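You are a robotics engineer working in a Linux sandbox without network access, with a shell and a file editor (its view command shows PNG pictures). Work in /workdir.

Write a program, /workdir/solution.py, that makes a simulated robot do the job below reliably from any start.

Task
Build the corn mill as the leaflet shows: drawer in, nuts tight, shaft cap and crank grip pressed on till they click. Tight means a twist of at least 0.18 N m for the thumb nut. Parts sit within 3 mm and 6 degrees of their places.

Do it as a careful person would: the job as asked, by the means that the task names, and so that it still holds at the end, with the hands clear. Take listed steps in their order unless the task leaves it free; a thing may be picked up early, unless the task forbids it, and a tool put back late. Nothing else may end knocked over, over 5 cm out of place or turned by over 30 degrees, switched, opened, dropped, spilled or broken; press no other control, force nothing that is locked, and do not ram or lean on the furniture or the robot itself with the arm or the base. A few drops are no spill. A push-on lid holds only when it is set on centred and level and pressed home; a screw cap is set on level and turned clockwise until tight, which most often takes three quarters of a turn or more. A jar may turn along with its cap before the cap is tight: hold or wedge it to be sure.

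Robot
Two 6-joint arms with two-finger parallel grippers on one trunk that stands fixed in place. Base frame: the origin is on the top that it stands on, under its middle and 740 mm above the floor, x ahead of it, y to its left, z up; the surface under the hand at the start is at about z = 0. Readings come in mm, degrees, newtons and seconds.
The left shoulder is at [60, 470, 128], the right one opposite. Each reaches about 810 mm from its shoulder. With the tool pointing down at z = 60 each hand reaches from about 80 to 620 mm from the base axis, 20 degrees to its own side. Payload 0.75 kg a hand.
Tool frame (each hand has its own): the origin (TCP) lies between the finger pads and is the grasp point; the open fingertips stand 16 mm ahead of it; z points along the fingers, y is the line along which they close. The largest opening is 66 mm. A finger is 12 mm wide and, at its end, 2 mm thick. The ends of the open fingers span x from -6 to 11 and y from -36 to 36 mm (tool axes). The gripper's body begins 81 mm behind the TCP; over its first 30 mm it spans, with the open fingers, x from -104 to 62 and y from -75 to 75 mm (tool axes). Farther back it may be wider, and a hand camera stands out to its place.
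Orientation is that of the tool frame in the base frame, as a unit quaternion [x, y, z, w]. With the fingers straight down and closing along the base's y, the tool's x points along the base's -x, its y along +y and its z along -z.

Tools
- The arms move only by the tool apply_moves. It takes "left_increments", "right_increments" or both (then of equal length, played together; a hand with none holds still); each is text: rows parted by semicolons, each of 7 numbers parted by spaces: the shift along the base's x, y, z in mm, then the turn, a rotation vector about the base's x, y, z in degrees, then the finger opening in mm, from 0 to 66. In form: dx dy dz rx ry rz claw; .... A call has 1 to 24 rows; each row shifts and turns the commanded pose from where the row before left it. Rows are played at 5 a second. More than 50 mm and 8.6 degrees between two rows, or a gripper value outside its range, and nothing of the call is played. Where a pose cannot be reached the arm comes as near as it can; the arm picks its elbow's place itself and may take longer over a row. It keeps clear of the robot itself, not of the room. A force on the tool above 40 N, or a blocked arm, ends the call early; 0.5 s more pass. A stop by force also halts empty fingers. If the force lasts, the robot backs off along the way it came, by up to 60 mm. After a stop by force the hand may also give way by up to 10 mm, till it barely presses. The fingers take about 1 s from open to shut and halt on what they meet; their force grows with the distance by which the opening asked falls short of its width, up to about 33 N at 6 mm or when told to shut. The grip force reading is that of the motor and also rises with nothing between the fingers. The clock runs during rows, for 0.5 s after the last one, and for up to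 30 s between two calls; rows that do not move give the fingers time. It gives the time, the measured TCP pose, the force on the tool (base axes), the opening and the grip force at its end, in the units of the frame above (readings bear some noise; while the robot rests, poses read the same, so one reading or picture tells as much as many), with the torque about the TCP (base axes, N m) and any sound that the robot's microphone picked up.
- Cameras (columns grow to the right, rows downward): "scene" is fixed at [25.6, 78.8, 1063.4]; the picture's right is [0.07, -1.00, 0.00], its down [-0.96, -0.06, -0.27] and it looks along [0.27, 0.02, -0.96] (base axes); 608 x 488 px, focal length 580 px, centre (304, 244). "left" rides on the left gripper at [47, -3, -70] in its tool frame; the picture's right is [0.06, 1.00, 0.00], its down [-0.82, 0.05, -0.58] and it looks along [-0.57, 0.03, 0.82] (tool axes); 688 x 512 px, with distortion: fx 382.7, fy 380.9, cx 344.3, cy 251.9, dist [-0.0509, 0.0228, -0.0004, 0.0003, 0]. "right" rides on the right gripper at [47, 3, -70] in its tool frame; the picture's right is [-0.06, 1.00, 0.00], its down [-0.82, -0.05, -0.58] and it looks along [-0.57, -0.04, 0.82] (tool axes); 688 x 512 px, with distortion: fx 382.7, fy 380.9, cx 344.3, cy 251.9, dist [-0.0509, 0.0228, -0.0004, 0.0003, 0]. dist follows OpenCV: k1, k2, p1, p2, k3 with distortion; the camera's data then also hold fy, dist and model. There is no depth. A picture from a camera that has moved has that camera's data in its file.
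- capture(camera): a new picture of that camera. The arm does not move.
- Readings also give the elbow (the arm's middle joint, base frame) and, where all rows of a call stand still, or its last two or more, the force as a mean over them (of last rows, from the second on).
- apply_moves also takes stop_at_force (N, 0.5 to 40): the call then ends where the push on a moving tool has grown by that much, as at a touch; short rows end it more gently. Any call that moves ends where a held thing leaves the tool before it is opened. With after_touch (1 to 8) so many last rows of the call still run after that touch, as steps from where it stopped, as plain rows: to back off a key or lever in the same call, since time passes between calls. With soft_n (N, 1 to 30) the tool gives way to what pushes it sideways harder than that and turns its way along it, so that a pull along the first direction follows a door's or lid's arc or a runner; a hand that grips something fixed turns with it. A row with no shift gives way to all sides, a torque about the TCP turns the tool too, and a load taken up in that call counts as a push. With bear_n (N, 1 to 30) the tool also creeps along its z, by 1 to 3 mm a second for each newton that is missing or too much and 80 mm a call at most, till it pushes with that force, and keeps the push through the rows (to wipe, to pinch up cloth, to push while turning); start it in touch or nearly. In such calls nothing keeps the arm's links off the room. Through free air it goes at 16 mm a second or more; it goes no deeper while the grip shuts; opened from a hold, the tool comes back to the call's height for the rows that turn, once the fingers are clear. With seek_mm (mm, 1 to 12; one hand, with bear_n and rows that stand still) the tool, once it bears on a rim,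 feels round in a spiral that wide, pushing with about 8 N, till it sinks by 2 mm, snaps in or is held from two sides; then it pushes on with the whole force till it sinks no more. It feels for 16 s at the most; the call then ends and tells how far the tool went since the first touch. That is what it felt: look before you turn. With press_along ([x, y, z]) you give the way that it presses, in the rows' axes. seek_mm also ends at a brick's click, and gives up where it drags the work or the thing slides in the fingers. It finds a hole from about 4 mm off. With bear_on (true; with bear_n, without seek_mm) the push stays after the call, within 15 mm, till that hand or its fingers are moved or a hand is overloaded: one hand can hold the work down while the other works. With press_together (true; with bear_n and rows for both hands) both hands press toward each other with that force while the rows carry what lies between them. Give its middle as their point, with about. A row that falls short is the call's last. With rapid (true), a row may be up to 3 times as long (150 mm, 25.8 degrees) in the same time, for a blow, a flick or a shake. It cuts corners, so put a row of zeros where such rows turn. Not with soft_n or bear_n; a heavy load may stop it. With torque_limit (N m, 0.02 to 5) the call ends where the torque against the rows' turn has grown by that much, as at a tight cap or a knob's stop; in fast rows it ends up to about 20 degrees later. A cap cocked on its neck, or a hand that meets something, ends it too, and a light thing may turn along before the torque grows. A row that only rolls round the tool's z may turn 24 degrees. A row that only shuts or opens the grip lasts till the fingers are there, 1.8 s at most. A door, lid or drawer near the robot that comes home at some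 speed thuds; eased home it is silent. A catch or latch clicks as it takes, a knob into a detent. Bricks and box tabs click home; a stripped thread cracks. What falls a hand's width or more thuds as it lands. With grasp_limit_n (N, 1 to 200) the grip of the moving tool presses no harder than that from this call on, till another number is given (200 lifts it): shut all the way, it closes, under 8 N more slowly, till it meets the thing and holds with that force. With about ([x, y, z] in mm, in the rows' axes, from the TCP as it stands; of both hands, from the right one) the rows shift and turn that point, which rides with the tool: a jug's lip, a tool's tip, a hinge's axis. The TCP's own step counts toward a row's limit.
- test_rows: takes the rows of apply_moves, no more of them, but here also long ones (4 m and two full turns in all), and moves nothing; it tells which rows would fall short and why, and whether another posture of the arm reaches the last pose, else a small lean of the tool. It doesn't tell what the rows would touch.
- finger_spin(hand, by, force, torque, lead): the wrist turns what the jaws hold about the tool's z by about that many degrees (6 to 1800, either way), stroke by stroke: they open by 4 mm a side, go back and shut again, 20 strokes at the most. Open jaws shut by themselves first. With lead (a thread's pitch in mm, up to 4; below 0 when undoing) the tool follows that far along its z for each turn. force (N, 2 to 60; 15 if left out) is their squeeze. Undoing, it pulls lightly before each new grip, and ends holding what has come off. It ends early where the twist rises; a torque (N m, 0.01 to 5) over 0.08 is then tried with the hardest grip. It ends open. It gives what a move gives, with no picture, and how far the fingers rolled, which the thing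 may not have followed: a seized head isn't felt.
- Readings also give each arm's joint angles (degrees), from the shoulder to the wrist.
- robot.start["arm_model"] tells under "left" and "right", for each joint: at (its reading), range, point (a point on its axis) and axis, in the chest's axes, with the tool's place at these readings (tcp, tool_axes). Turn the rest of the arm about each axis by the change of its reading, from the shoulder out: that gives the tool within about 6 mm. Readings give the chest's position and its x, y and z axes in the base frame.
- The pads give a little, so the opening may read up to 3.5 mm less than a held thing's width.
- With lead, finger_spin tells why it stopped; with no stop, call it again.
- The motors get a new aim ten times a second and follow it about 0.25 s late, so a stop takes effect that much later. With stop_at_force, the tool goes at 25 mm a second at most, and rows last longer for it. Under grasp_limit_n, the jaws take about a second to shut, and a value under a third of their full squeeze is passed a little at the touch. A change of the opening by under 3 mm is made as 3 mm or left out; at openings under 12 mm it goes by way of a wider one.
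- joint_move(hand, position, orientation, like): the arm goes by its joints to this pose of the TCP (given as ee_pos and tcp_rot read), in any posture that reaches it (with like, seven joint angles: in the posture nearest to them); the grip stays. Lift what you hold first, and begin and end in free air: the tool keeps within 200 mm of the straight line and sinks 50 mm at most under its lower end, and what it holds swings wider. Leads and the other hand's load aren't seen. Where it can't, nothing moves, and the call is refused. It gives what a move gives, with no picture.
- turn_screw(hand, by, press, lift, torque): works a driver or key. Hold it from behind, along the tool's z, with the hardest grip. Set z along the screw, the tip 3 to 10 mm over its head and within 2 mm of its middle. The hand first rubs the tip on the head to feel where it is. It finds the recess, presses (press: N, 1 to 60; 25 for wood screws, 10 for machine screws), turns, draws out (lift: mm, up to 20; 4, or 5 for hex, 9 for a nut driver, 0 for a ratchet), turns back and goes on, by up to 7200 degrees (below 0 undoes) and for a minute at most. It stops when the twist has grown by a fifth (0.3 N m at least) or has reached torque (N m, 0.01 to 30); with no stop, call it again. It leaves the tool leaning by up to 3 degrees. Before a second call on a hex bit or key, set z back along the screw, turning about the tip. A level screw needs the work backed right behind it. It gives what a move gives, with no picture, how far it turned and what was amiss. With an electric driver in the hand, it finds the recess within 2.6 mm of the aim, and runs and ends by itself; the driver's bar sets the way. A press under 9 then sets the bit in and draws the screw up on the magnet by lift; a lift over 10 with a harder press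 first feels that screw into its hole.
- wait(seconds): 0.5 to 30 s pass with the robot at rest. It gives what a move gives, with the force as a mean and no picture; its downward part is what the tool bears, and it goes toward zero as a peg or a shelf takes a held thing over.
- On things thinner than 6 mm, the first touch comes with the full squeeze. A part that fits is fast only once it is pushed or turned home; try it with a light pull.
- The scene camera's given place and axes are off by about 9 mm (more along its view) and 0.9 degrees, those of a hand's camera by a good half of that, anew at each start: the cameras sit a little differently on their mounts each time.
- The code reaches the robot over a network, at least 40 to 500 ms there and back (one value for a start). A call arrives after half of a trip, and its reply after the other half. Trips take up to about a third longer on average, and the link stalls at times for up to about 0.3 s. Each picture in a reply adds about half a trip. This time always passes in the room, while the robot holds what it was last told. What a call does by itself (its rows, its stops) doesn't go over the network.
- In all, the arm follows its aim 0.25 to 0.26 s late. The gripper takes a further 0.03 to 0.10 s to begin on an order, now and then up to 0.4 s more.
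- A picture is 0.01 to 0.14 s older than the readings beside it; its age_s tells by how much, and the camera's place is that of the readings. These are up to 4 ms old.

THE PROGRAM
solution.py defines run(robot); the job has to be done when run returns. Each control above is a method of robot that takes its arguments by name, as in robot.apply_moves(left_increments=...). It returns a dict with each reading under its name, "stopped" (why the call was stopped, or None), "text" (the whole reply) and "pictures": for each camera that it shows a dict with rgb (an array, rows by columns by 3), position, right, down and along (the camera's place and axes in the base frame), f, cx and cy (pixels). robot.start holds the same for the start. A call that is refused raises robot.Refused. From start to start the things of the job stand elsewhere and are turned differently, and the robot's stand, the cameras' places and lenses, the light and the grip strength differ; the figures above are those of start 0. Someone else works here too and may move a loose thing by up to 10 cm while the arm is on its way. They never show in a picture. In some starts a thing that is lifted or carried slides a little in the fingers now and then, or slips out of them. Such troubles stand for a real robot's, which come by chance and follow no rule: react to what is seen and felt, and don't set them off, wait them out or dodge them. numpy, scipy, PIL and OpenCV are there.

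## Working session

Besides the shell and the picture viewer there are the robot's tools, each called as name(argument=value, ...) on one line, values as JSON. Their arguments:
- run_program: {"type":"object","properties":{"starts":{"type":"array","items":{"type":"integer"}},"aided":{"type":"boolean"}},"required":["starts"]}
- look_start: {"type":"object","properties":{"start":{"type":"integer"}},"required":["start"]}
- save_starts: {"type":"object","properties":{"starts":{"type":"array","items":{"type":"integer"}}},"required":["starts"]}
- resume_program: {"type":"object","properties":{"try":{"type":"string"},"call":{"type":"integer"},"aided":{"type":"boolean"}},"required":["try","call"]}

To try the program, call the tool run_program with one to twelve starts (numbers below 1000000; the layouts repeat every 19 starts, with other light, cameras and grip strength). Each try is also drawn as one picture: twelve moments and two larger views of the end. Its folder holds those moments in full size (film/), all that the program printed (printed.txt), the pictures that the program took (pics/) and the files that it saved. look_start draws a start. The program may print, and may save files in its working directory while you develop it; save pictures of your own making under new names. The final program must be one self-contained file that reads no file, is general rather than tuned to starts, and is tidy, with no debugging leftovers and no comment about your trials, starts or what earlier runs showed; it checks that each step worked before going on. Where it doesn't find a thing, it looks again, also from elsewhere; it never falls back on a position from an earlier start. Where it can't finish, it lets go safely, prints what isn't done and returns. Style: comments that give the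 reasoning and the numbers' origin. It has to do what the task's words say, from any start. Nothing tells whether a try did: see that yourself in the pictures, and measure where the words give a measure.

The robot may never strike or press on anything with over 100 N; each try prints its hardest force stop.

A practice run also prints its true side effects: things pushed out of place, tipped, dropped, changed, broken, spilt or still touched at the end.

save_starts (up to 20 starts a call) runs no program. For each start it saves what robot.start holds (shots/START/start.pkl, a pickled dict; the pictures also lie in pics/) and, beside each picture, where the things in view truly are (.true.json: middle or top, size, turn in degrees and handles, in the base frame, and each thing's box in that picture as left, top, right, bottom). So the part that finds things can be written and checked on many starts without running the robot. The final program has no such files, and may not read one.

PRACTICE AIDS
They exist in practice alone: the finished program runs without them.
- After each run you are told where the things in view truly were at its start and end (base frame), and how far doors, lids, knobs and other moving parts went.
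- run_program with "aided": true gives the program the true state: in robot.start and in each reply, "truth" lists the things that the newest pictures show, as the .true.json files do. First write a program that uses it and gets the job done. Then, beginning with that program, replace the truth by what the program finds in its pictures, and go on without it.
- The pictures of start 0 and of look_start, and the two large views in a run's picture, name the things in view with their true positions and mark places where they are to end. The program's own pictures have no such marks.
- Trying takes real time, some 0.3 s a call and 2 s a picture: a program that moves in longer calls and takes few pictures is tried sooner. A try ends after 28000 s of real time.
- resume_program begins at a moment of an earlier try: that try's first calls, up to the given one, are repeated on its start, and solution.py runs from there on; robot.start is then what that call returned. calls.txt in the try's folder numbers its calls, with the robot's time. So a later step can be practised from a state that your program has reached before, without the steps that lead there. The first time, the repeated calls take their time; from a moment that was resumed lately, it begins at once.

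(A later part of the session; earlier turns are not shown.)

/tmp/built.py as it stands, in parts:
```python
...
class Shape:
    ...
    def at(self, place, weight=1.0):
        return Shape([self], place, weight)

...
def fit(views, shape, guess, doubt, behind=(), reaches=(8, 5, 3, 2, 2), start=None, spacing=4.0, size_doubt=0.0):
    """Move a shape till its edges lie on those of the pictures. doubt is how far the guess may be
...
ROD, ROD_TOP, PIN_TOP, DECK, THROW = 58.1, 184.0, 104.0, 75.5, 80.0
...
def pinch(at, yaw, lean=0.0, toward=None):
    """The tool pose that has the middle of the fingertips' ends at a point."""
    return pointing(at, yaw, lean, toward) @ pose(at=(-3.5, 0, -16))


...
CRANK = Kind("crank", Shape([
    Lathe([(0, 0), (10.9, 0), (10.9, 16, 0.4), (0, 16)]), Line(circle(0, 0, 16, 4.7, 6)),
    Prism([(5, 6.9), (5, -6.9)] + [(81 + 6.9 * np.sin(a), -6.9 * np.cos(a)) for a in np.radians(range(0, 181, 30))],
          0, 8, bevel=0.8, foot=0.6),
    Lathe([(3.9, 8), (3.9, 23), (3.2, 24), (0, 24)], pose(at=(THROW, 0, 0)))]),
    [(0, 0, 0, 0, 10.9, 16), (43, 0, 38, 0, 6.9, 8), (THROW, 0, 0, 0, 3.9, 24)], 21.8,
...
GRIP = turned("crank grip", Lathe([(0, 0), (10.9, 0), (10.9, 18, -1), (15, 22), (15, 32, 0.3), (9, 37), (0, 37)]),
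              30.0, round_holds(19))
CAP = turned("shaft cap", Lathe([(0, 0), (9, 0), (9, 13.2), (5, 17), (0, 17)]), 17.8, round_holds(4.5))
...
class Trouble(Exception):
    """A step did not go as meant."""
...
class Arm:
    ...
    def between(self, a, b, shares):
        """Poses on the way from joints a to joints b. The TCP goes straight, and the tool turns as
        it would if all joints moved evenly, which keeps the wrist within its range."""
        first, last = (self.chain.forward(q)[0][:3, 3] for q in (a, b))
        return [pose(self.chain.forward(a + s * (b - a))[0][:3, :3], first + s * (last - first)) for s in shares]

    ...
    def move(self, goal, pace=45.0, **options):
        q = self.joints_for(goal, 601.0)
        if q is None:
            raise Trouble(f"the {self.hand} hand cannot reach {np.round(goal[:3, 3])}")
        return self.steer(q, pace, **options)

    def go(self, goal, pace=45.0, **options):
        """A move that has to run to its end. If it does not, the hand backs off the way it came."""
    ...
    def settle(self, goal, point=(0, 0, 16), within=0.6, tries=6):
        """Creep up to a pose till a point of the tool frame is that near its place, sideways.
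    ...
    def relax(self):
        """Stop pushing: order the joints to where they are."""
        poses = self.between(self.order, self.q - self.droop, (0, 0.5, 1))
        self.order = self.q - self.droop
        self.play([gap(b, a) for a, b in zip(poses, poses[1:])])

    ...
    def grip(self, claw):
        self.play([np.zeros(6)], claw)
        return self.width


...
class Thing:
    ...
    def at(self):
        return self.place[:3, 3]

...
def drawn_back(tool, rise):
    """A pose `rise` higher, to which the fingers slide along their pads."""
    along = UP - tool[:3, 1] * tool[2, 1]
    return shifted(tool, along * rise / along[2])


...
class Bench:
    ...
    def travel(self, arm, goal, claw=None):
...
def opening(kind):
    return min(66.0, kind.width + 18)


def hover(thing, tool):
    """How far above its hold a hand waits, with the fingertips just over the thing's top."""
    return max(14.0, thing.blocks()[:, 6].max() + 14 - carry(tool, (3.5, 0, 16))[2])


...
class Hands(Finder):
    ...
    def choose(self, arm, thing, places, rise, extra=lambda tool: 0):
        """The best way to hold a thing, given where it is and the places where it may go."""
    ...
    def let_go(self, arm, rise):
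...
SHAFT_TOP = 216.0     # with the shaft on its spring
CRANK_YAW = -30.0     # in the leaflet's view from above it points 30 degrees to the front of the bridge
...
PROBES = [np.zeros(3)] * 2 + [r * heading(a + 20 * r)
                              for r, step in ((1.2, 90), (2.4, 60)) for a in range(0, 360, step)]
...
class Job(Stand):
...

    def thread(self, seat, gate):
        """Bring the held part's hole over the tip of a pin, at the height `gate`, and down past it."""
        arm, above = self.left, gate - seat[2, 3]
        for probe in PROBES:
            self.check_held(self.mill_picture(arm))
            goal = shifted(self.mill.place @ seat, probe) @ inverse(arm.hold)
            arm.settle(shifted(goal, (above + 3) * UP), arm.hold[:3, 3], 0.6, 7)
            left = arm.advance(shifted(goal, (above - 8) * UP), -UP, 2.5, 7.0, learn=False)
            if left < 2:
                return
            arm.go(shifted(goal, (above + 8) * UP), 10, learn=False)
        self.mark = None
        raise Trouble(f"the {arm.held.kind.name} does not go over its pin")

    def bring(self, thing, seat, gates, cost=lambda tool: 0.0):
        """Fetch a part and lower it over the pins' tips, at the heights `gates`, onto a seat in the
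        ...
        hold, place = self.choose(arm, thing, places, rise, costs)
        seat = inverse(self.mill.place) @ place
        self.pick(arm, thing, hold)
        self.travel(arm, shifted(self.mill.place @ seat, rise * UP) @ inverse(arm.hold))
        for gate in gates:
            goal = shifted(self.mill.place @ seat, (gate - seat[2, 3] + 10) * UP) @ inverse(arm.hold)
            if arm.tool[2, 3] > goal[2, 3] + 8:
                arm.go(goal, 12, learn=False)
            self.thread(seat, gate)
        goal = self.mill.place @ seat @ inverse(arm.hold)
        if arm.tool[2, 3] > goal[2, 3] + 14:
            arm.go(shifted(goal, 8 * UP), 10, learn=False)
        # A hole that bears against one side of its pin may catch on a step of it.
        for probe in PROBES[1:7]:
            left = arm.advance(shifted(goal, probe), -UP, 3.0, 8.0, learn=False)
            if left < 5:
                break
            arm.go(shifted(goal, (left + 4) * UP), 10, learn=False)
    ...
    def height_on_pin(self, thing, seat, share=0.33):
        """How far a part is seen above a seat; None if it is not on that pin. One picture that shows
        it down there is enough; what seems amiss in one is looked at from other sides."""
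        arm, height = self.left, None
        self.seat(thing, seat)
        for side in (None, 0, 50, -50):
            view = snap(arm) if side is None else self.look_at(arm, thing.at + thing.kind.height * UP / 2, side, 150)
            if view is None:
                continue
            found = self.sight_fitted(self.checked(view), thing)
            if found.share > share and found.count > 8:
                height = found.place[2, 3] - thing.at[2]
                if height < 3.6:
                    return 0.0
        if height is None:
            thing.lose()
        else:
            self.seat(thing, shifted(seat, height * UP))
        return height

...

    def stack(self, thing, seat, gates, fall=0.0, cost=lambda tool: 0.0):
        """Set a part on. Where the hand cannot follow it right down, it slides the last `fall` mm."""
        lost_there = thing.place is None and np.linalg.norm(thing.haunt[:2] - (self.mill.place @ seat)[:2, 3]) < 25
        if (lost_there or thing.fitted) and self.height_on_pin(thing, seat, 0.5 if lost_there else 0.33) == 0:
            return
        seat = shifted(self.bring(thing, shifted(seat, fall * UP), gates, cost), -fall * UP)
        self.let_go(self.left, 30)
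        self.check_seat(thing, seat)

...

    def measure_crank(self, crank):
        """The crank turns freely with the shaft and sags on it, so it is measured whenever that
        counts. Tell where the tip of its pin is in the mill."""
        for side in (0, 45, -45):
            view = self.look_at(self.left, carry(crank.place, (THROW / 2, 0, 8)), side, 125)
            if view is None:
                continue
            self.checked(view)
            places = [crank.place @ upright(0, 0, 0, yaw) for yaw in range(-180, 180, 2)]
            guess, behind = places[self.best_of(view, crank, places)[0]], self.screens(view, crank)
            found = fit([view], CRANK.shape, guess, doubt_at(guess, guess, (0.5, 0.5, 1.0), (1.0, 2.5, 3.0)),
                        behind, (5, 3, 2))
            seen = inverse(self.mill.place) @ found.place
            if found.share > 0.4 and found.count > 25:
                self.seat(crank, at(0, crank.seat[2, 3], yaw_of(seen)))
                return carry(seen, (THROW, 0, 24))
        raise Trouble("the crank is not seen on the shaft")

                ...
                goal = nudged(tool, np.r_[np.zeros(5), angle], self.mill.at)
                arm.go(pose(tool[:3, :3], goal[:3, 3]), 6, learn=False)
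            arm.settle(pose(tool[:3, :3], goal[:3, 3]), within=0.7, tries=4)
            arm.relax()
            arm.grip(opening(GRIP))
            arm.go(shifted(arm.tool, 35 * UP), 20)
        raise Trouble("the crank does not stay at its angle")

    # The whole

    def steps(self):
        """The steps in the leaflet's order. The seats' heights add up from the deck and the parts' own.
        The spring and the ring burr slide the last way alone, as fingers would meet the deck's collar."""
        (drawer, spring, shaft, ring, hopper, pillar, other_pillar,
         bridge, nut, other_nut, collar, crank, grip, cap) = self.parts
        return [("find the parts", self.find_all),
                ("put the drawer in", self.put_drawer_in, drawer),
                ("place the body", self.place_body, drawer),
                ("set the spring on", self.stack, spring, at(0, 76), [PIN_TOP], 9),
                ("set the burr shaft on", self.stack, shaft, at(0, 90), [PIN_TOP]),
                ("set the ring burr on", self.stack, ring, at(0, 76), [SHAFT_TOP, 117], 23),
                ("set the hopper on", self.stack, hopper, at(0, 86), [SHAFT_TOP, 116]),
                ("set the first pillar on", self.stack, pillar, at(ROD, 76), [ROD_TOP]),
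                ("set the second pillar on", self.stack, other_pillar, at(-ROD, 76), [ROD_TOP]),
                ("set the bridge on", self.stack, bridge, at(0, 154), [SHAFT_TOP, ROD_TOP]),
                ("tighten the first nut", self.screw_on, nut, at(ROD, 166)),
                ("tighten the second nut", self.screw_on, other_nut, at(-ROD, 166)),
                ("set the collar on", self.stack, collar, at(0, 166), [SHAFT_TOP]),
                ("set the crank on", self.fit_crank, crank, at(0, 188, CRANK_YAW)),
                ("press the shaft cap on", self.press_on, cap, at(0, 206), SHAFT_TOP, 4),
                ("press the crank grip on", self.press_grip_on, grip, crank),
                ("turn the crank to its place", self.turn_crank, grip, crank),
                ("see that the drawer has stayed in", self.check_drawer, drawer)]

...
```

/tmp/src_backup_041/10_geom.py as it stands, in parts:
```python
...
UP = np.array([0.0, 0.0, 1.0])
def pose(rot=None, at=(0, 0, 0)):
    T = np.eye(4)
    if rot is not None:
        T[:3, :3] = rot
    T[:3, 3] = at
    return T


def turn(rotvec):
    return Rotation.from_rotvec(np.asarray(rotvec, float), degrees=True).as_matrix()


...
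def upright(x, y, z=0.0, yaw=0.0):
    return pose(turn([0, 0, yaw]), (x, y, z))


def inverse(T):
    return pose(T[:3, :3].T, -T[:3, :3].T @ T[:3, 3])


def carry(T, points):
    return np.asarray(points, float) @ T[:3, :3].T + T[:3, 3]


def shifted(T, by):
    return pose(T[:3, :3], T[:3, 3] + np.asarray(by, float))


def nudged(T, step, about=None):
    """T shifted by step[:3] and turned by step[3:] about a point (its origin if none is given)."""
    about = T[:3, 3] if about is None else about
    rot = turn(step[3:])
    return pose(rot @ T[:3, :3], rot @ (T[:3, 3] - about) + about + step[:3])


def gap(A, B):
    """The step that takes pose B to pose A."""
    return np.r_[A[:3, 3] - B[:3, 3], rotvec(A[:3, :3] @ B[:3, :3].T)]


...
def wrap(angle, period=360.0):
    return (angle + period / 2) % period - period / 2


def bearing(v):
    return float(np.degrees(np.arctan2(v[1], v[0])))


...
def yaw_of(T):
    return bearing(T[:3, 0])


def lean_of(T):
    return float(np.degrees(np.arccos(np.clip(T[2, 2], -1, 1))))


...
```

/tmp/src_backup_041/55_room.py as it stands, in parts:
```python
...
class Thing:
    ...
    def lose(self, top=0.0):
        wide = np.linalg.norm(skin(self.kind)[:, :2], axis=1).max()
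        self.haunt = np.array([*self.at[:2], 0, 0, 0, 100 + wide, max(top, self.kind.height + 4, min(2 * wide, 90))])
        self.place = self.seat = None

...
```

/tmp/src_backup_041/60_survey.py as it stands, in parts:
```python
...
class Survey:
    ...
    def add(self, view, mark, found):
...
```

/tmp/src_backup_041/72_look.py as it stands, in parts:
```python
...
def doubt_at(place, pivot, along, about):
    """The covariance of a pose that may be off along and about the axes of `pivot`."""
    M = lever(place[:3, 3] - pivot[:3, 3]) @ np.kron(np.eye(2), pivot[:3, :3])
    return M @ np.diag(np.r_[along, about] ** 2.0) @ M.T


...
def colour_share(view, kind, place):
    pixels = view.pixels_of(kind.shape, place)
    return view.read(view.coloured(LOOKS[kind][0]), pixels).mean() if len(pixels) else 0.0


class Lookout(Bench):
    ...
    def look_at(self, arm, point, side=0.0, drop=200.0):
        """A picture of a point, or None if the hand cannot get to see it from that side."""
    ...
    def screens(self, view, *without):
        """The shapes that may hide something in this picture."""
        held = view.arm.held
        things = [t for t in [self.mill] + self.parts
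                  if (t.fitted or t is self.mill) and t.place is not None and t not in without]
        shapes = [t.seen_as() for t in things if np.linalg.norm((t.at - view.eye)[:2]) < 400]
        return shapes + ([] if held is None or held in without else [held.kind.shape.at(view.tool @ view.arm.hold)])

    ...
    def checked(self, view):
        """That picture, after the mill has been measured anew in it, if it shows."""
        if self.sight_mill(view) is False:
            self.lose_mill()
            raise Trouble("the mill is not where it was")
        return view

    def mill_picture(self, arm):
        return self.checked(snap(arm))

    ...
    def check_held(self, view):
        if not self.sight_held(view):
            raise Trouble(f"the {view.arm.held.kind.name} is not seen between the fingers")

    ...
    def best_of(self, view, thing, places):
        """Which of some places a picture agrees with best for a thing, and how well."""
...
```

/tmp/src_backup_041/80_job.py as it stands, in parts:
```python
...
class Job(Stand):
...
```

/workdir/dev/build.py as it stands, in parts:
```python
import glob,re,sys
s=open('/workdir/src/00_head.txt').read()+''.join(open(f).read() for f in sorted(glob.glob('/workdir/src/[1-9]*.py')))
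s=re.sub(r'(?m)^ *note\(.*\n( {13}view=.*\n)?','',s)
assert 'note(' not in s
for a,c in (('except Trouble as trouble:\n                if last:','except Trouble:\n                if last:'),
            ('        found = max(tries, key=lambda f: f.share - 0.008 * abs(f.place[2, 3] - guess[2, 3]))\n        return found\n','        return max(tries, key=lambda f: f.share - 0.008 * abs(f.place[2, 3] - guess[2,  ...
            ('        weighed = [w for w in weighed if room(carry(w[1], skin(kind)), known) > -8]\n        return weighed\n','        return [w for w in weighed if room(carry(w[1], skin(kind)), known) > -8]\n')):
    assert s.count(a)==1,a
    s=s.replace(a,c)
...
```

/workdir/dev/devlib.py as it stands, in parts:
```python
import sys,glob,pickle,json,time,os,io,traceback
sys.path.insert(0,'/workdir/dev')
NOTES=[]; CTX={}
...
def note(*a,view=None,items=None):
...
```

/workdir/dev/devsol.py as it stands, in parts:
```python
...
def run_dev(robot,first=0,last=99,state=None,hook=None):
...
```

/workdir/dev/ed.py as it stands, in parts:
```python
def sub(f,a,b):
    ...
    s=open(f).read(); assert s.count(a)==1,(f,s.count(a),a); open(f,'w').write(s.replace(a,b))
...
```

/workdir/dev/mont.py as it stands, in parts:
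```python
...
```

```bash
cd /workdir; cat > /tmp/fix.py <<'EOF'
import sys; sys.path.insert(0,'/workdir/dev')
from ed import *
between(80,'    def thread(self, seat, gate):','            goal = shifted(self.mill.place @ seat, probe)','''    def thread(self, seat, gate):
        """Bring the held part's hole over the tip of a pin, at the height `gate`, and down past it.
        Tell the seat below."""
        arm, above = self.left, gate - seat[2, 3]
        for probe in PROBES:
            view = self.mill_picture(arm)
            self.check_held(view)
            if arm.held.kind is GRIP:
                seat = self.follow_crank(view, seat)
''')
sub(80,'''            if left < 2:
                return
''','''            if left < 2:
                return seat
''')
sub(80,'            self.thread(seat, gate)\n','            seat = self.thread(seat, gate)\n')
sub(80,'''            if found.share > share and found.count > 8:
                height =''','''            # The crank has edges much like those of the two parts that go on it, but not their colour.
            coloured = thing.kind not in (CAP, GRIP) or colour_share(view, thing.kind, found.place) > 0.35
            note("colour", colour_share(view, thing.kind, found.place))
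            if found.share > share and found.count > 8 and coloured:
                height =''')
between(80,'    def stack(self','        seat = shifted(self.bring(thing, shifted(seat, fall','''    def height_so_far(self, thing, seat):
        """The same for a step that is begun anew: the part may be on already, or have slipped onto its pin."""
        if thing.fitted:
            return self.height_on_pin(thing, seat)
        if thing.place is None and np.linalg.norm(thing.haunt[:2] - (self.mill.place @ seat)[:2, 3]) < 25:
            return self.height_on_pin(thing, seat, 0.5)
        return None

    def stack(self, thing, seat, gates, fall=0.0, cost=lambda tool: 0.0):
        """Set a part on. Where the hand cannot follow it right down, it slides the last `fall` mm."""
        if self.height_so_far(thing, seat) == 0:
            return
''')
between(80,'    def measure_crank(self, crank):','    # The whole','''    def sight_crank(self, view, crank, yaws, share, count):
        """Measure the crank, turned by about one of these angles from where it was. Tell the seat of
        the grip on it, or None if it is not seen. It hangs down by 1.8 degrees on its loose hexagon."""
        places = [crank.place @ upright(0, 0, 0, yaw) @ pose(turn([0, 1.8, 0])) for yaw in yaws]
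        guess, behind = places[self.best_of(view, crank, places)[0]], self.screens(view, crank)
        doubt = doubt_at(guess, guess, (0.5, 0.5, 0.5), (1.0, 0.8, 3.0))
        found = fit([view], CRANK.shape, guess, doubt, behind, (5, 3, 2))
        seen = inverse(self.mill.place) @ found.place
        note("crank", found.share, found.count, yaw_of(seen), carry(seen, (THROW, 0, 24)), view=view, items=[(CRANK.shape, found.place, behind)])
        if found.share < share or found.count < count:
            return None
        self.seat(crank, at(0, crank.seat[2, 3], yaw_of(seen)))
        return upright(*carry(seen, (THROW, 0, 24)) - 16 * UP)

    def measure_crank(self, crank):
        """The crank turns freely with the shaft, so it is looked at whenever that counts. Tell the grip's seat."""
        for side in (0, 45, -45):
            view = self.look_at(self.left, carry(crank.place, (THROW / 2, 0, 8)), side, 125)
            seat = None if view is None else self.sight_crank(self.checked(view), crank, range(-180, 180, 2), 0.4, 25)
            if seat is not None:
                return seat
        raise Trouble("the crank is not seen on the shaft")

    def follow_crank(self, view, seat):
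        """The crank's pin dodges a grip that comes down off its middle, so that seat is found anew for
        each try. The grip hides most of the crank, and only a few degrees can be searched safely."""
        crank = next(part for part in self.parts if part.kind is CRANK)
        seen = self.sight_crank(view, crank, np.arange(-5, 5.1, 0.5), 0.25, 5)
        return seat if seen is None else shifted(seat, (seen - seat)[:3, 3] * (1, 1, 0))

    def press_on(self, thing, seat, gate, sag):
        """Set a push fit on its pin, which gives way by up to `sag` mm, and press it till it snaps."""
        arm = self.left

        def press(goal, snaps):
            for depth in range(3, 37, 3):    # about 3 N harder each time; push fits take up to 25 N
                stopped = arm.move(shifted(goal, -depth * UP), 10, learn=False)
                note("press", depth, gap(arm.tool, goal)[:3], arm.force, arm.snaps)
                thing.snapped, sunk = arm.snaps > snaps, goal[2, 3] - arm.tool[2, 3]
                if thing.snapped or stopped or sunk > sag:
                    break
            if not (thing.snapped or stopped) and depth - sunk < 3:
                raise Trouble(f"nothing bears against the {thing.kind.name}")

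        if self.height_so_far(thing, seat) is None:
            thing.snapped, snaps = False, arm.snaps
            seat = shifted(self.bring(thing, shifted(seat, 2 * UP), [gate]), -2 * UP)
            goal = self.mill.place @ seat @ inverse(arm.hold)
            if arm.tool[2, 3] > goal[2, 3] + 8:
                raise Trouble(f"the {thing.kind.name} is held up above its seat")
            press(goal, snaps)
            self.let_go(arm, 30)
        self.seat(thing, seat)
        if not thing.snapped:
            # Where it slides between the pads before it snaps, the shut fingertips press on its top.
            self.mill_picture(arm)
            tool = pinch(thing.at + thing.kind.height * UP, bearing(-arm.tool[:3, 0]))
            self.travel(arm, shifted(tool, 12 * UP), 0)
            arm.settle(shifted(tool, 6 * UP), (3.5, 0, 16), 0.8)
            press(tool, arm.snaps)
            arm.go(shifted(tool, 15 * UP), 15, learn=False)
        if not thing.snapped:
            raise Trouble(f"the {thing.kind.name} does not snap on")

    def check_stays(self, thing, seat):
        """A snap alone does not tell what has snapped, so the part has to be seen on its pin as well."""
        if self.height_on_pin(thing, seat) is None:
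            raise Trouble(f"the {thing.kind.name} is not seen on its pin")

    def press_cap_on(self, cap, seat):
        self.press_on(cap, seat, SHAFT_TOP, 4)
        self.check_stays(cap, seat)

    def press_grip_on(self, grip, crank):
        seat = self.measure_crank(crank)
        self.press_on(grip, seat, seat[2, 3] + 16, 11)
        self.check_stays(grip, self.measure_crank(crank))

    def turn_crank(self, grip, crank):
        """Should the pressing have turned the crank, lead it back by its grip."""
        arm = self.left
        for _ in range(4):
            self.seat(grip, self.measure_crank(crank))
            off = wrap(CRANK_YAW - yaw_of(crank.seat))
            if abs(off) < 1.3:    # 1.8 mm at the grip
                return
            hold, _ = self.choose(arm, grip, [grip.place], 20, lambda tool: 99 * (180 - lean_of(tool)))
            tool = grip.place @ hold
            self.travel(arm, drawn_back(tool, hover(grip, tool)), opening(GRIP))
            arm.settle(tool, within=0.9, tries=4)
            if abs(arm.grip(0) - GRIP.width) > 4.5:
                arm.grip(opening(GRIP))
                raise Trouble("the fingers did not close on the crank grip")
            for angle in np.linspace(0, off, 2 + int(abs(off) / 6))[1:]:
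                goal = nudged(tool, np.r_[np.zeros(5), angle], self.mill.at)
                arm.go(pose(tool[:3, :3], goal[:3, 3]), 6, learn=False)
            arm.settle(pose(tool[:3, :3], goal[:3, 3]), within=0.7, tries=4)
            arm.relax()
            arm.grip(opening(GRIP))
            arm.go(shifted(arm.tool, 35 * UP), 20)
        raise Trouble("the crank does not stay at its angle")

''')
sub(80,'self.press_on, cap, at(0, 206), SHAFT_TOP, 4),','self.press_cap_on, cap, at(0, 206)),')
EOF
python3 /tmp/fix.py && python3 dev/build.py /tmp/built.py && python3 dev/unused.py /tmp/built.py; cat src/90_run.py; grep -n "def upright" -A4 src/10_geom.py; grep -h "== STATE 13" runs/039_*/notes.txt runs/040_*/notes.txt; ls -d runs/039_* runs/040_*; grep -n "def sight_fitted" -B1 -A3 src/72_look.py
```

```text
2707 lines
unused arg blocks rays 229
longest 120 >130: 0 >120: 0
['    """The places where a picture best shows a shape: its edges are tried, in each of the poses,', '            # Its knob may be hidden, so it is also tried about its last place.', '        kind, tried = thing.kind, []', '            if merit < -0.12 or len(tried) > 1:', '            if any(np.linalg.norm(point - other) < 25 for other in tried):', '            tried.append(point)']
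triple blank 0


def run(robot):
    job = Job(robot)
    steps = job.steps()
    try:
        while steps:
            job.attempt(*steps[0][1:])
            steps.pop(0)
        print("The mill is built.")
    except Trouble as trouble:
        print(f"Stopped, since {trouble}. Not done: " + "; ".join(step[0] for step in steps) + ".")
    finally:
        if not job.park():
            print("The hands could not be parked.")
31:def upright(x, y, z=0.0, yaw=0.0):
32-    return pose(turn([0, 0, yaw]), (x, y, z))
33-
34-
35-def inverse(T):
1029 == STATE 13 set the crank on 1029 t None
1053 == STATE 13 set the crank on 1053 t None
1007 == STATE 13 set the crank on 1007 t None
1015 == STATE 13 set the crank on 1015 t None
1022 == STATE 13 set the crank on 1022 t None
1029 == STATE 13 set the crank on 1029 t None
1044 == STATE 13 set the crank on 1044 t None
1004 == STATE 13 set the crank on 1004 t None
1022 == STATE 13 set the crank on 1022 t None
1134 == STATE 13 set the crank on 1134 t None
983 == STATE 13 set the crank on 983 t None
1123 == STATE 13 set the crank on 1123 t None
1172 == STATE 13 set the crank on 1172 t None
1114 == STATE 13 set the crank on 1114 t None
runs/039_start81
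runs/039_start82
runs/039_start83
runs/039_start84
runs/039_start85
runs/039_start86
runs/039_start87
runs/039_start99
runs/040_start88
runs/040_start89
runs/040_start90
runs/040_start91
runs/040_start92
runs/040_start93
runs/040_start99
170-
171:    def sight_fitted(self, view, thing):
172-        """The best fit of a part on its pin, at its seat or stuck above it."""
173-        guess, behind, shape = thing.place, self.screens(view, thing), thing.kind.shape
174-        doubt = np.diag([1.0, 1.0, 6.0, 2.0, 2.0, 3.0]) ** 2
```

```bash
cd /workdir; cat > solution.py <<'EOF'
import sys,os; sys.path.insert(0,'/workdir/dev')
from devsol import *
import devlib
def hook(job,rb):
    real=Job.measure_crank; n=[0]
    def biased(self,crank):
        seat=real(self,crank); n[0]+=1
        if n[0]==1:
            R=upright(0,0,0,3.0); self.seat(crank,R@crank.seat); seat=upright(*carry(R,seat[:3,3]))
        return seat
    Job.measure_crank=biased
    f=Job.follow_crank; m=[0]
    def off(self,view,seat):
        s=f(self,view,seat); m[0]+=1
        note('follow',(s-seat)[:3,3])
        return shifted(s,(2.0,3.4,0)) if m[0]<=2 else s
    Job.follow_crank=off
def run(robot):
    run_dev(robot,14,99,'040_start88/state_1004.pkl',hook)
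EOF
```

```text
(no output)
```

resume_program(try="040_start88", call=1004)

```text
start 88: the program ran to its end; ended at 1856 s after 132 calls; force stops 0; side effects: none; picture: runs/043_start88/film.png
truly, at the start (base frame, mm): mill body middle [368.0, 143.0, 92.0], turned 175.0 degrees; meal drawer middle [429.0, 430.0, 29.0], turned -90.0 degrees; burr spring middle [265.0, -145.0, 11.0], turned -86.0 degrees; burr shaft middle [475.0, -131.0, 67.0], turned -86.0 degrees; ring burr middle [479.0, -193.0, 24.0], turned -86.0 degrees; hopper middle [285.0, 435.0, 36.0], turned -90.0 degrees; brass pillar middle [346.0, -74.0, 43.0], turned -86.0 degrees; brass pillar middle [405.0, -70.0, 43.0], turned -86.0 degrees; mill bridge middle [420.0, 320.0, 10.0], turned -90.0 degrees; shaft collar middle [470.0, -66.0, 15.0], turned -86.0 degrees; crank middle [372.0, -204.0, 16.0], turned -86.0 degrees; thumb nut middle [330.0, -141.0, 12.0], turned -86.0 degrees; thumb nut middle [395.0, -136.0, 12.0], turned -86.0 degrees; crank grip middle [271.0, -79.0, 23.0], turned -86.0 degrees; shaft cap middle [275.0, 330.0, 13.0], turned -90.0 degrees; mill burr tray middle [375.0, -138.0, 10.0], turned -86.0 degrees
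truly, at the end (base frame, mm): mill body middle [227.0, 158.0, 92.0], turned 176.0 degrees; meal drawer middle [230.0, 178.0, 38.0], turned 176.0 degrees; burr shaft middle [226.0, 162.0, 153.0], turned -4.0 degrees; hopper middle [227.0, 162.0, 118.0], turned 27.0 degrees; brass pillar middle [284.0, 157.0, 115.0], turned -175.0 degrees; brass pillar middle [169.0, 166.0, 115.0], turned 27.0 degrees; mill bridge middle [226.0, 162.0, 160.0], turned -95.0 degrees; shaft collar middle [225.0, 162.0, 177.0], turned 45.0 degrees; crank middle [194.0, 184.0, 198.0], turned -124.0 degrees; thumb nut middle [285.0, 156.0, 174.0], turned 164.0 degrees; thumb nut middle [169.0, 165.0, 174.0], turned 17.0 degrees; crank grip middle [159.0, 207.0, 210.0], turned -50.0 degrees; shaft cap middle [224.0, 163.0, 215.0], turned -121.0 degrees; mill drawer tray middle [370.0, 390.0, 6.0], turned -90.0 degrees; dishcloth middle [323.0, -470.0, 18.0], its own corners [[313.0, -383.0, 3.0], [255.0, -506.0, 1.0], [365.0, -566.0, 1.0], [408.0, -356.0, 1.0]], 29% lying open; mill burr tray middle [375.0, -138.0, 10.0], turned -86.0 degrees
done
```

```bash
cd /workdir; grep -v " mill " runs/043_start88/notes.txt | cut -c1-130
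```

```text
1004 ## STEP 14 press the shaft cap on
1008 sight shaft cap 0.91 45 [0.8 1.3 0.1 0.0 0.0 -0.0] 0.98
1019 held shaft cap 1.00 34 17.00 [0.1 0.1 -0.2 -0.0 0.1 0.0]
1022 over [-0.3 0.3 -0.4 0.2 0.1 -0.0]
1027 gate 216.00 [0.0 0.0] -0.90 [1.3 -1.9 6.9]
1028 seat -1.05 [0.0 0.0] [1.5 -3.0 10.4]
1029 press 3 [0.3 -0.4 0.9] [2.9 -4.9 14.6] 0
1030 press 6 [0.2 -0.2 0.8] [1.4 -3.8 15.5] 0
1031 press 9 [-0.1 0.0 -0.1] [2.1 -3.7 20.7] 1
1035 fitted shaft cap 0.98 49 [-0.3 0.2 0.3 0.4 -0.5 -0.0]
1035 colour 0.87
1035 == STATE 14 press the shaft cap on 1035 t None
1035 ## STEP 15 press the crank grip on
1037 crank 0.66 57 -33.02 [67.5 -43.7 210.0]
1040 sight crank grip 0.88 83 [0.0 1.1 -0.0 0.0 -0.0 -0.0] 0.97
1051 held crank grip 0.72 59 28.30 [-0.2 -0.0 -0.2 -0.1 -0.1 -0.0]
1056 put 0.90 [-1.2 -1.6 11.1]
1064 sight crank grip 0.66 53 [1.4 1.4 -0.0 -0.0 -0.0 0.0] 0.99
1073 held crank grip 0.86 66 28.30 [0.2 0.1 0.2 0.1 0.0 0.0]
1073 crank 0.30 17 -32.94 [67.8 -43.9 209.4]
1073 follow [-1.8 -3.8 0.0]
1075 over [-0.5 -0.4 -1.5 0.3 -0.0 0.0]
1081 gate 209.96 [0.0 0.0] 2.59 [-1.3 -3.3 22.3]
1083 held crank grip 0.63 47 28.30 [1.5 0.1 3.0 -0.8 -3.8 -0.1]
1083 crank 0.37 21 -33.62 [67.2 -44.5 209.6]
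1083 follow [-2.7 -4.0 0.0]
1087 over [0.1 0.5 1.1 -0.2 -0.2 0.1]
1094 gate 209.96 [0.0 0.0] 0.28 [-0.7 2.1 10.1]
1098 seat 5.09 [0.0 0.0] [4.9 -9.9 10.8]
1103 seat 0.53 [1.1 0.5] [0.3 -1.2 13.6]
1104 press 3 [0.3 -1.4 2.0] [1.1 -1.7 16.8] 1
1105 press 6 [-0.2 -1.8 1.4] [-0.7 0.3 17.4] 1
1106 press 9 [-0.5 -2.1 1.0] [-1.5 1.4 22.8] 1
1107 press 12 [-0.8 -3.2 -1.1] [-1.8 -2.2 25.2] 1
1108 press 15 [-1.1 -3.6 -3.5] [-0.3 -3.0 27.3] 1
1109 press 18 [-1.1 -1.8 -12.9] [-2.0 0.3 12.9] 1
1124 press 3 [0.9 -2.1 -1.1] [1.4 -2.9 9.0] 1
1125 press 6 [0.2 -0.9 -0.8] [3.2 -8.6 7.3] 1
1126 press 9 [1.4 -2.0 -3.3] [0.8 -0.6 13.5] 1
1127 press 12 [-0.3 -2.6 -4.1] [0.0 -3.0 20.0] 2
1130 crank 0.64 32 -30.42 [69.5 -41.0 209.4]
1131 fitted crank grip 0.45 27 [-0.2 -0.2 1.0 -0.3 -0.1 0.0]
1131 colour 0.93
1131 == STATE 15 press the crank grip on 1131 t None
1131 ## STEP 16 turn the crank to its place
1133 crank 0.61 33 -30.49 [69.5 -41.0 209.5]
1133 == STATE 16 turn the crank to its place 1133 t None
1133 ## STEP 17 see that the drawer has stayed in
1135 drawer gap 0.00 0.45 0.96
1135 == STATE 17 see that the drawer has stayed in 1135 t None
```

```bash
cd /workdir; cat > solution.py <<'EOF'
import sys,os; sys.path.insert(0,'/workdir/dev')
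from devsol import *
import devlib
def hook(job,rb):
    real=Job.thread; done=set()
    def slipping(self,seat,gate):
        seat=real(self,seat,gate); arm=self.left; thing=arm.held
        if thing.kind not in done:
            done.add(thing.kind); note('INJECT slip')
            arm.relax(); arm.grip(arm.width+14); arm.held=None
            thing.place=arm.tool@arm.hold; thing.lose()
            raise Trouble('slipped (injected)')
        return seat
    Job.thread=slipping
    chk=Job.check_drawer
    def again(self,drawer):
        arm=self.left; cap=self.parts[-1]
        tool=pinch(cap.at+17*UP,bearing(-arm.tool[:3,0]))
        tool=pinch(cap.at+17*UP,bearing(cap.at-arm.shoulder))
        self.travel(arm,shifted(tool,12*UP),0); self.mill_picture(arm); tool=pinch(cap.at+17*UP,bearing(-arm.tool[:3,0]))
        arm.settle(shifted(tool,6*UP),(3.5,0,16),0.8)
        for d in range(3,22,3):
            arm.move(shifted(tool,-d*UP),10,learn=False); note('repress',d,gap(arm.tool,tool)[:3],arm.force,arm.snaps)
        arm.go(shifted(tool,15*UP),15,learn=False)
        chk(self,drawer)
    Job.check_drawer=again
def run(robot):
    run_dev(robot,14,99,'040_start88/state_1004.pkl',hook)
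EOF
```

```text
(no output)
```

resume_program(try="040_start88", call=1004)

```text
start 88: the program ran to its end; ended at 1872 s after 140 calls; force stops 1, the hardest at 40 N; side effects: none; picture: runs/044_start88/film.png
truly, at the start (base frame, mm): mill body middle [368.0, 143.0, 92.0], turned 175.0 degrees; meal drawer middle [429.0, 430.0, 29.0], turned -90.0 degrees; burr spring middle [265.0, -145.0, 11.0], turned -86.0 degrees; burr shaft middle [475.0, -131.0, 67.0], turned -86.0 degrees; ring burr middle [479.0, -193.0, 24.0], turned -86.0 degrees; hopper middle [285.0, 435.0, 36.0], turned -90.0 degrees; brass pillar middle [346.0, -74.0, 43.0], turned -86.0 degrees; brass pillar middle [405.0, -70.0, 43.0], turned -86.0 degrees; mill bridge middle [420.0, 320.0, 10.0], turned -90.0 degrees; shaft collar middle [470.0, -66.0, 15.0], turned -86.0 degrees; crank middle [372.0, -204.0, 16.0], turned -86.0 degrees; thumb nut middle [330.0, -141.0, 12.0], turned -86.0 degrees; thumb nut middle [395.0, -136.0, 12.0], turned -86.0 degrees; crank grip middle [271.0, -79.0, 23.0], turned -86.0 degrees; shaft cap middle [275.0, 330.0, 13.0], turned -90.0 degrees; mill burr tray middle [375.0, -138.0, 10.0], turned -86.0 degrees
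truly, at the end (base frame, mm): mill body middle [227.0, 158.0, 92.0], turned 176.0 degrees; meal drawer middle [230.0, 178.0, 38.0], turned 176.0 degrees; burr shaft middle [226.0, 162.0, 153.0], turned -5.0 degrees; hopper middle [227.0, 162.0, 118.0], turned 27.0 degrees; brass pillar middle [284.0, 157.0, 115.0], turned -175.0 degrees; brass pillar middle [169.0, 166.0, 115.0], turned 27.0 degrees; mill bridge middle [226.0, 162.0, 160.0], turned -95.0 degrees; shaft collar middle [226.0, 162.0, 177.0], turned 43.0 degrees; crank middle [194.0, 184.0, 199.0], turned -125.0 degrees; thumb nut middle [285.0, 156.0, 174.0], turned 164.0 degrees; thumb nut middle [169.0, 165.0, 174.0], turned 17.0 degrees; crank grip middle [160.0, 208.0, 211.0], turned -1.0 degrees; shaft cap middle [225.0, 163.0, 215.0], turned -123.0 degrees; mill drawer tray middle [370.0, 390.0, 6.0], turned -90.0 degrees; dishcloth middle [323.0, -470.0, 18.0], its own corners [[313.0, -383.0, 3.0], [255.0, -506.0, 1.0], [365.0, -566.0, 1.0], [408.0, -356.0, 1.0]], 29% lying open; mill burr tray middle [375.0, -138.0, 10.0], turned -86.0 degrees
done
```

```bash
cd /workdir; grep -v " mill " runs/044_start88/notes.txt | cut -c1-130
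```

```text
1004 ## STEP 14 press the shaft cap on
1008 sight shaft cap 0.96 47 [0.9 1.3 0.1 0.0 0.0 -0.0] 0.98
1017 held shaft cap 0.97 34 17.00 [0.2 0.2 -0.3 -0.0 0.2 -0.0]
1019 over [0.4 -0.0 -0.0 -0.3 0.3 0.0]
1024 gate 216.00 [0.0 0.0] -1.12 [0.1 -0.4 6.3]
1024 INJECT slip
1026 TROUBLE slipped (injected)
1027 fitted shaft cap 0.98 64 [0.1 0.5 1.5 0.3 0.0 -0.0]
1027 colour 0.85
1034 press 3 [0.4 -0.8 1.9] [2.3 -4.8 16.7] 0
1035 press 6 [0.2 -0.6 1.7] [-1.0 0.7 16.6] 0
1036 press 9 [0.2 -0.8 1.0] [0.5 -2.4 22.2] 1
1038 fitted shaft cap 0.97 32 [-0.3 0.2 0.2 0.2 -0.4 -0.0]
1038 colour 0.80
1038 == STATE 14 press the shaft cap on 1038 t None
1038 ## STEP 15 press the crank grip on
1040 crank 0.63 55 -33.02 [67.5 -43.8 209.9]
1043 sight crank grip 0.86 81 [-0.1 1.4 0.0 0.0 -0.0 -0.0] 1.00
1053 held crank grip 0.76 63 28.30 [0.1 -0.1 -0.1 -0.0 -0.1 0.0]
1058 put 0.97 [-0.2 4.0 13.3]
1066 sight crank grip 0.61 49 [2.0 1.3 -0.1 -0.0 -0.0 0.0] 0.94
1075 held crank grip 0.89 68 28.30 [0.1 0.1 0.1 0.2 -0.0 0.0]
1075 crank 0.52 31 -32.50 [68.1 -43.4 209.5]
1082 over [1.0 -1.6 -1.4 0.2 0.1 0.0]
1087 gate 209.87 [0.0 0.0] -0.22 [1.1 -0.9 5.4]
1087 INJECT slip
1089 TROUBLE slipped (injected)
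1091 crank 0.43 36 -32.26 [68.3 -43.0 209.5]
1092 fitted crank grip 0.72 43 [0.3 -0.3 2.6 -0.3 0.5 -0.0]
1092 colour 0.97
1101 press 3 [-0.7 -0.4 1.0] [3.5 -9.7 6.6] 1
1102 press 6 [-1.1 -1.5 -1.8] [-1.0 1.5 8.6] 1
1103 press 9 [-2.6 -1.5 -3.0] [-1.2 -1.9 17.1] 2
1106 crank 0.64 32 -31.66 [68.6 -42.5 209.5]
1107 fitted crank grip 0.79 45 [-0.6 -0.1 -1.3 -0.9 -1.2 -0.0]
1107 colour 0.97
1107 == STATE 15 press the crank grip on 1107 t None
1107 ## STEP 16 turn the crank to its place
1109 crank 0.59 30 -31.91 [68.5 -42.7 209.5]
1125 crank 0.64 32 -31.07 [69.0 -41.7 209.5]
1125 == STATE 16 turn the crank to its place 1125 t None
1125 ## STEP 17 see that the drawer has stayed in
1132 repress 3 [1.4 -0.9 0.8] [1.2 -1.5 12.4] 2
1133 repress 6 [1.5 -1.0 0.8] [2.6 -6.6 18.2] 2
1134 repress 9 [1.7 -1.3 0.9] [3.7 -5.5 23.5] 2
1135 repress 12 [1.7 -1.2 0.9] [3.0 -4.3 27.5] 2
1136 repress 15 [1.9 -1.0 1.1] [2.8 -5.3 32.3] 2
1137 repress 18 [2.1 -1.0 1.3] [5.3 -5.9 37.0] 2
1138 stopped stopped in row 2 (left hand): the force on the tool passed its limit at 40 N (the readings are from after the  0.20 [
1138 repress 21 [2.0 -1.3 1.4] [-0.5 -0.3 0.3] 2
1143 drawer gap 0.00 0.45 0.92
1143 == STATE 17 see that the drawer has stayed in 1143 t None
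```

```bash
cd /workdir; python3 dev/build.py; head -c 1500 runs/041_start94/calls.txt; echo; cat dev/calls.py; for s in 94 95 96 97 98 100 102 103 104 105 106; do echo "== $s $(wc -l < runs/041_start$s/calls.txt) $(grep -ci 'stop' runs/041_start$s/calls.txt) $(ls runs/041_start$s/pics | grep -c png)"; done
```

```text
2707 lines
1 2.8 s apply_moves
2 6.4 s apply_moves
3 7.2 s capture
4 13.6 s apply_moves
5 14.1 s capture
6 18.9 s apply_moves
7 19.4 s capture
8 23.3 s apply_moves
9 23.9 s capture
10 29.1 s apply_moves
11 29.7 s capture
12 34.0 s apply_moves
13 38.1 s apply_moves
14 38.7 s capture
15 42.6 s apply_moves
16 43.3 s capture
17 47.8 s apply_moves
18 48.5 s capture
19 52.9 s apply_moves
20 55.7 s apply_moves
21 56.4 s capture
22 59.6 s apply_moves
23 62.1 s apply_moves
24 62.6 s capture
25 65.2 s apply_moves
26 65.8 s capture
27 69.9 s apply_moves
28 70.5 s capture
29 74.0 s apply_moves
30 74.6 s capture
31 78.8 s apply_moves
32 79.4 s capture
33 83.2 s apply_moves
34 86.0 s apply_moves
35 86.5 s capture
36 89.1 s apply_moves
37 89.7 s capture
38 93.0 s apply_moves
39 93.7 s capture
40 97.2 s apply_moves
41 97.7 s capture
42 101.8 s apply_moves
43 102.4 s capture
44 135.1 s apply_moves
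45 135.8 s capture
46 140.1 s apply_moves
47 140.7 s capture
48 163.7 s apply_moves
49 164.3 s capture
50 166.5 s apply_moves
51 168.4 s apply_moves
52 170.1 s apply_moves
53 171.6 s apply_moves
54 173.0 s apply_moves
55 174.6 s apply_moves
56 176.2 s apply_moves
57 177.9 s apply_moves
58 180.4 s apply_moves
59 182.2 s apply_moves
60 184.2 s apply_moves
61 186.5 s apply_moves
62 188.6 s apply_moves
63 191.3 s apply_moves
64 193.4 s apply_moves
65 195.8 s apply_moves
66 198.4 s apply_moves
67 200.8 s apply_moves
68 203.0 s apply_moves
69 204.5 s apply_moves
70 206.9 s apply_moves
71 208.6 s apply_moves
72 210.2
import sys; sys.path.insert(0,'/workdir/dev')
from devlib import *
L=load(sys.argv[1]); h=sys.argv[4] if len(sys.argv)>4 else 'left'; base=int(os.environ.get('BASE',0))
for i in range(int(sys.argv[2]),int(sys.argv[3])):
    n,k,o=L[i-base]
    if h+'_ee_pos' in o: print(i,np.round(o[h+'_ee_pos'],1),'F',np.round(o[h+'_force'],0),'T',round(o[h+'_wrist_torque'][2],2),'w',o[h+'_grip_width'],'q6',o[h+'_joint angles'][6],str(o['stopped'] or '')[:45],o.get('heard') or '')
    else: print(i,n)
== 94 1486 0 157
== 95 1196 0 126
== 96 1396 0 144
== 97 1099 0 120
== 98 1181 0 117
== 100 1197 0 127
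== 102 1345 0 142
== 103 1169 0 139
== 104 1128 0 118
== 105 1263 0 133
== 106 1153 0 121
```

View /workdir/runs/041_start94/film.png

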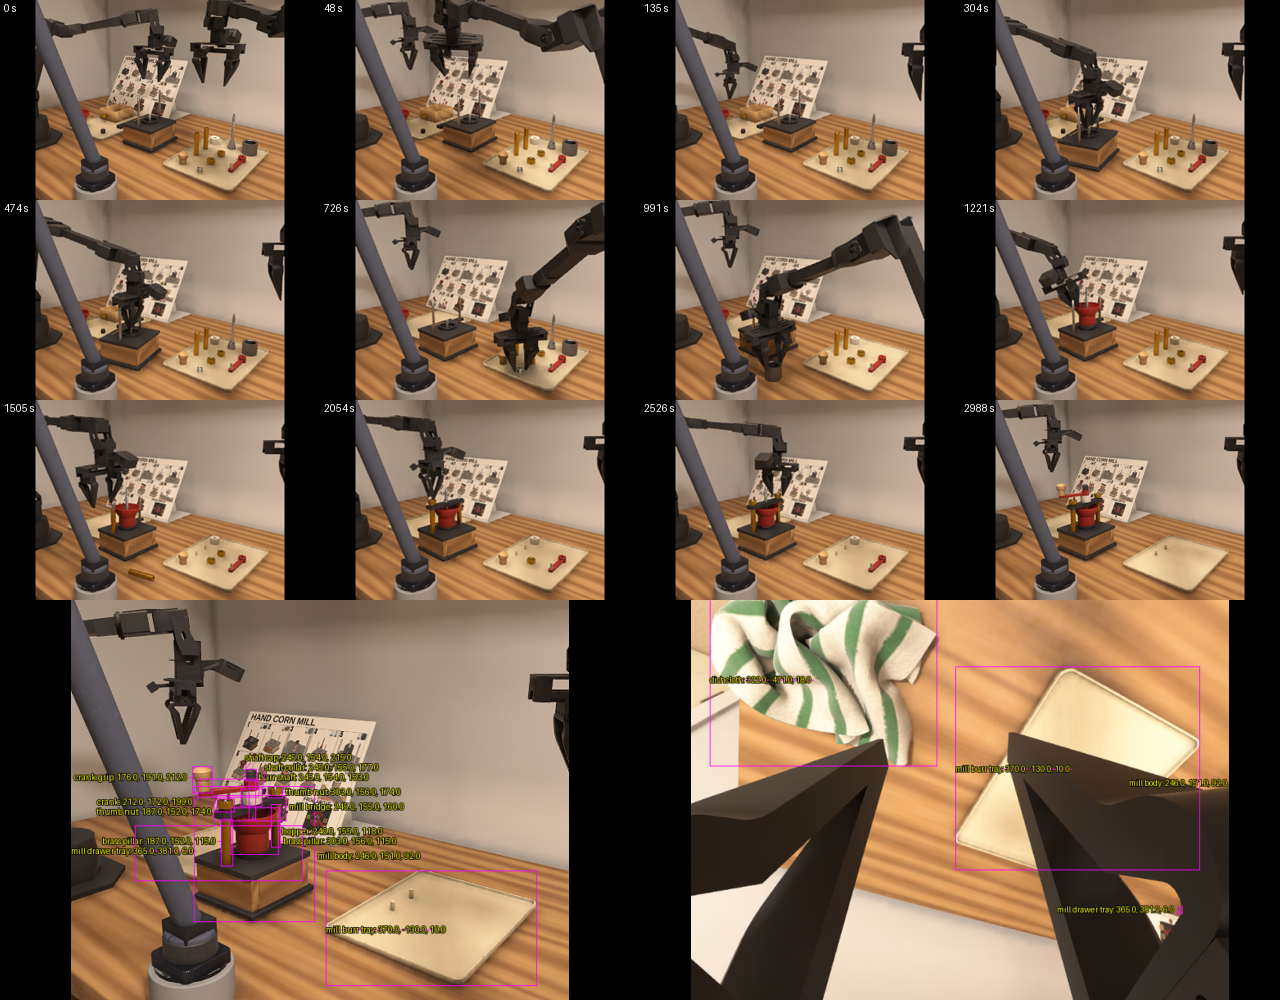

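```bash
cd /workdir; grep -n "except Trouble\|suppress(Trouble" src/*.py; sed -n 66,106p src/78_hands.py; cat src/00_head.txt; sed -n 1,14p src/10_geom.py
```

```text
src/78_hands.py:81:        except Trouble:
src/78_hands.py:186:            except Trouble:
src/80_job.py:102:        except Trouble:
src/80_job.py:159:            with contextlib.suppress(Trouble):
src/80_job.py:503:            except Trouble as trouble:
src/80_job.py:511:            with contextlib.suppress(Trouble):
src/90_run.py:11:    except Trouble as trouble:
    def take(self, arm, thing, hold, widths, rise):
        """Come down `rise` mm with open fingers and close them on a thing, whose width lies
        between two values."""
        goal, claw = thing.place @ hold, arm.claw
        try:
            arm.settle(drawn_back(goal, rise - 6), within=1.5, tries=3)
            arm.go(drawn_back(goal, 3), 12)
            arm.settle(goal, within=0.9, tries=4)
            closed = arm.grip(0)
            # The pads give by up to 3.5 mm, and the parts' widths are known to about 1 mm.
            if not max(0.8, min(widths) - 4.8) < closed < max(widths) + 4:
                arm.misses.append(goal)
                arm.grip(claw)
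                arm.go(drawn_back(goal, rise), 20)
                raise Trouble(f"the fingers closed to {closed:.1f} mm on the {thing.kind.name}")
        except Trouble:
            if not thing.fitted:
                thing.lose()
            raise
        # Closing centres the thing between the pads.
        arm.held, arm.hold = thing, inverse(arm.tool) @ thing.place
        arm.hold[1, 3] = inverse(hold)[1, 3]
        thing.rest, thing.seat = thing.rest if thing.fitted else thing.place, None

    def pick(self, arm, thing, hold):
        """Take a standing part and lift it clear of the tray's pegs."""
        kind = thing.kind
        rise = hover(thing, thing.place @ hold)
        above = drawn_back(thing.place @ hold, rise)
        self.clear_for(arm)
        # Fingers that are nearly shut would hide most of a thing that is held by its wall.
        wide = kind.width < 5 and self.clear(arm, above, 66, self.blocks()) > 5
        self.travel(arm, above, 66 if wide else opening(kind))
        if not self.sight(snap(arm), thing):
            thing.lose()
            raise Trouble(f"the {kind.name} is no longer where it was")
        if arm.claw != opening(kind):
            arm.grip(opening(kind))
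        self.take(arm, thing, hold, [kind.width], rise)
        arm.go(shifted(thing.place @ hold, 24 * UP), 15)

"""Builds the hand corn mill in the order of its leaflet.

The hand cameras find and measure all things by fitting the edges of solid models, whose sizes
were measured from pictures of the parts. The mill's body serves as a landmark on which each arm
learns the errors of its readings. The body is slid to where the left hand can work on it from
straight above; the right hand brings over the parts that the left one cannot reach. Each step is
checked by sight, touch or sound, and is begun anew when a part has slipped, fallen or been moved.
"""
import contextlib
import functools
import itertools

import cv2
import numpy as np
from scipy.spatial.transform import Rotation

# ------------------------------------------------------------------------------------------ poses
# Lengths are in mm and angles in degrees. A pose is a 4 x 4 matrix.

UP = np.array([0.0, 0.0, 1.0])
```

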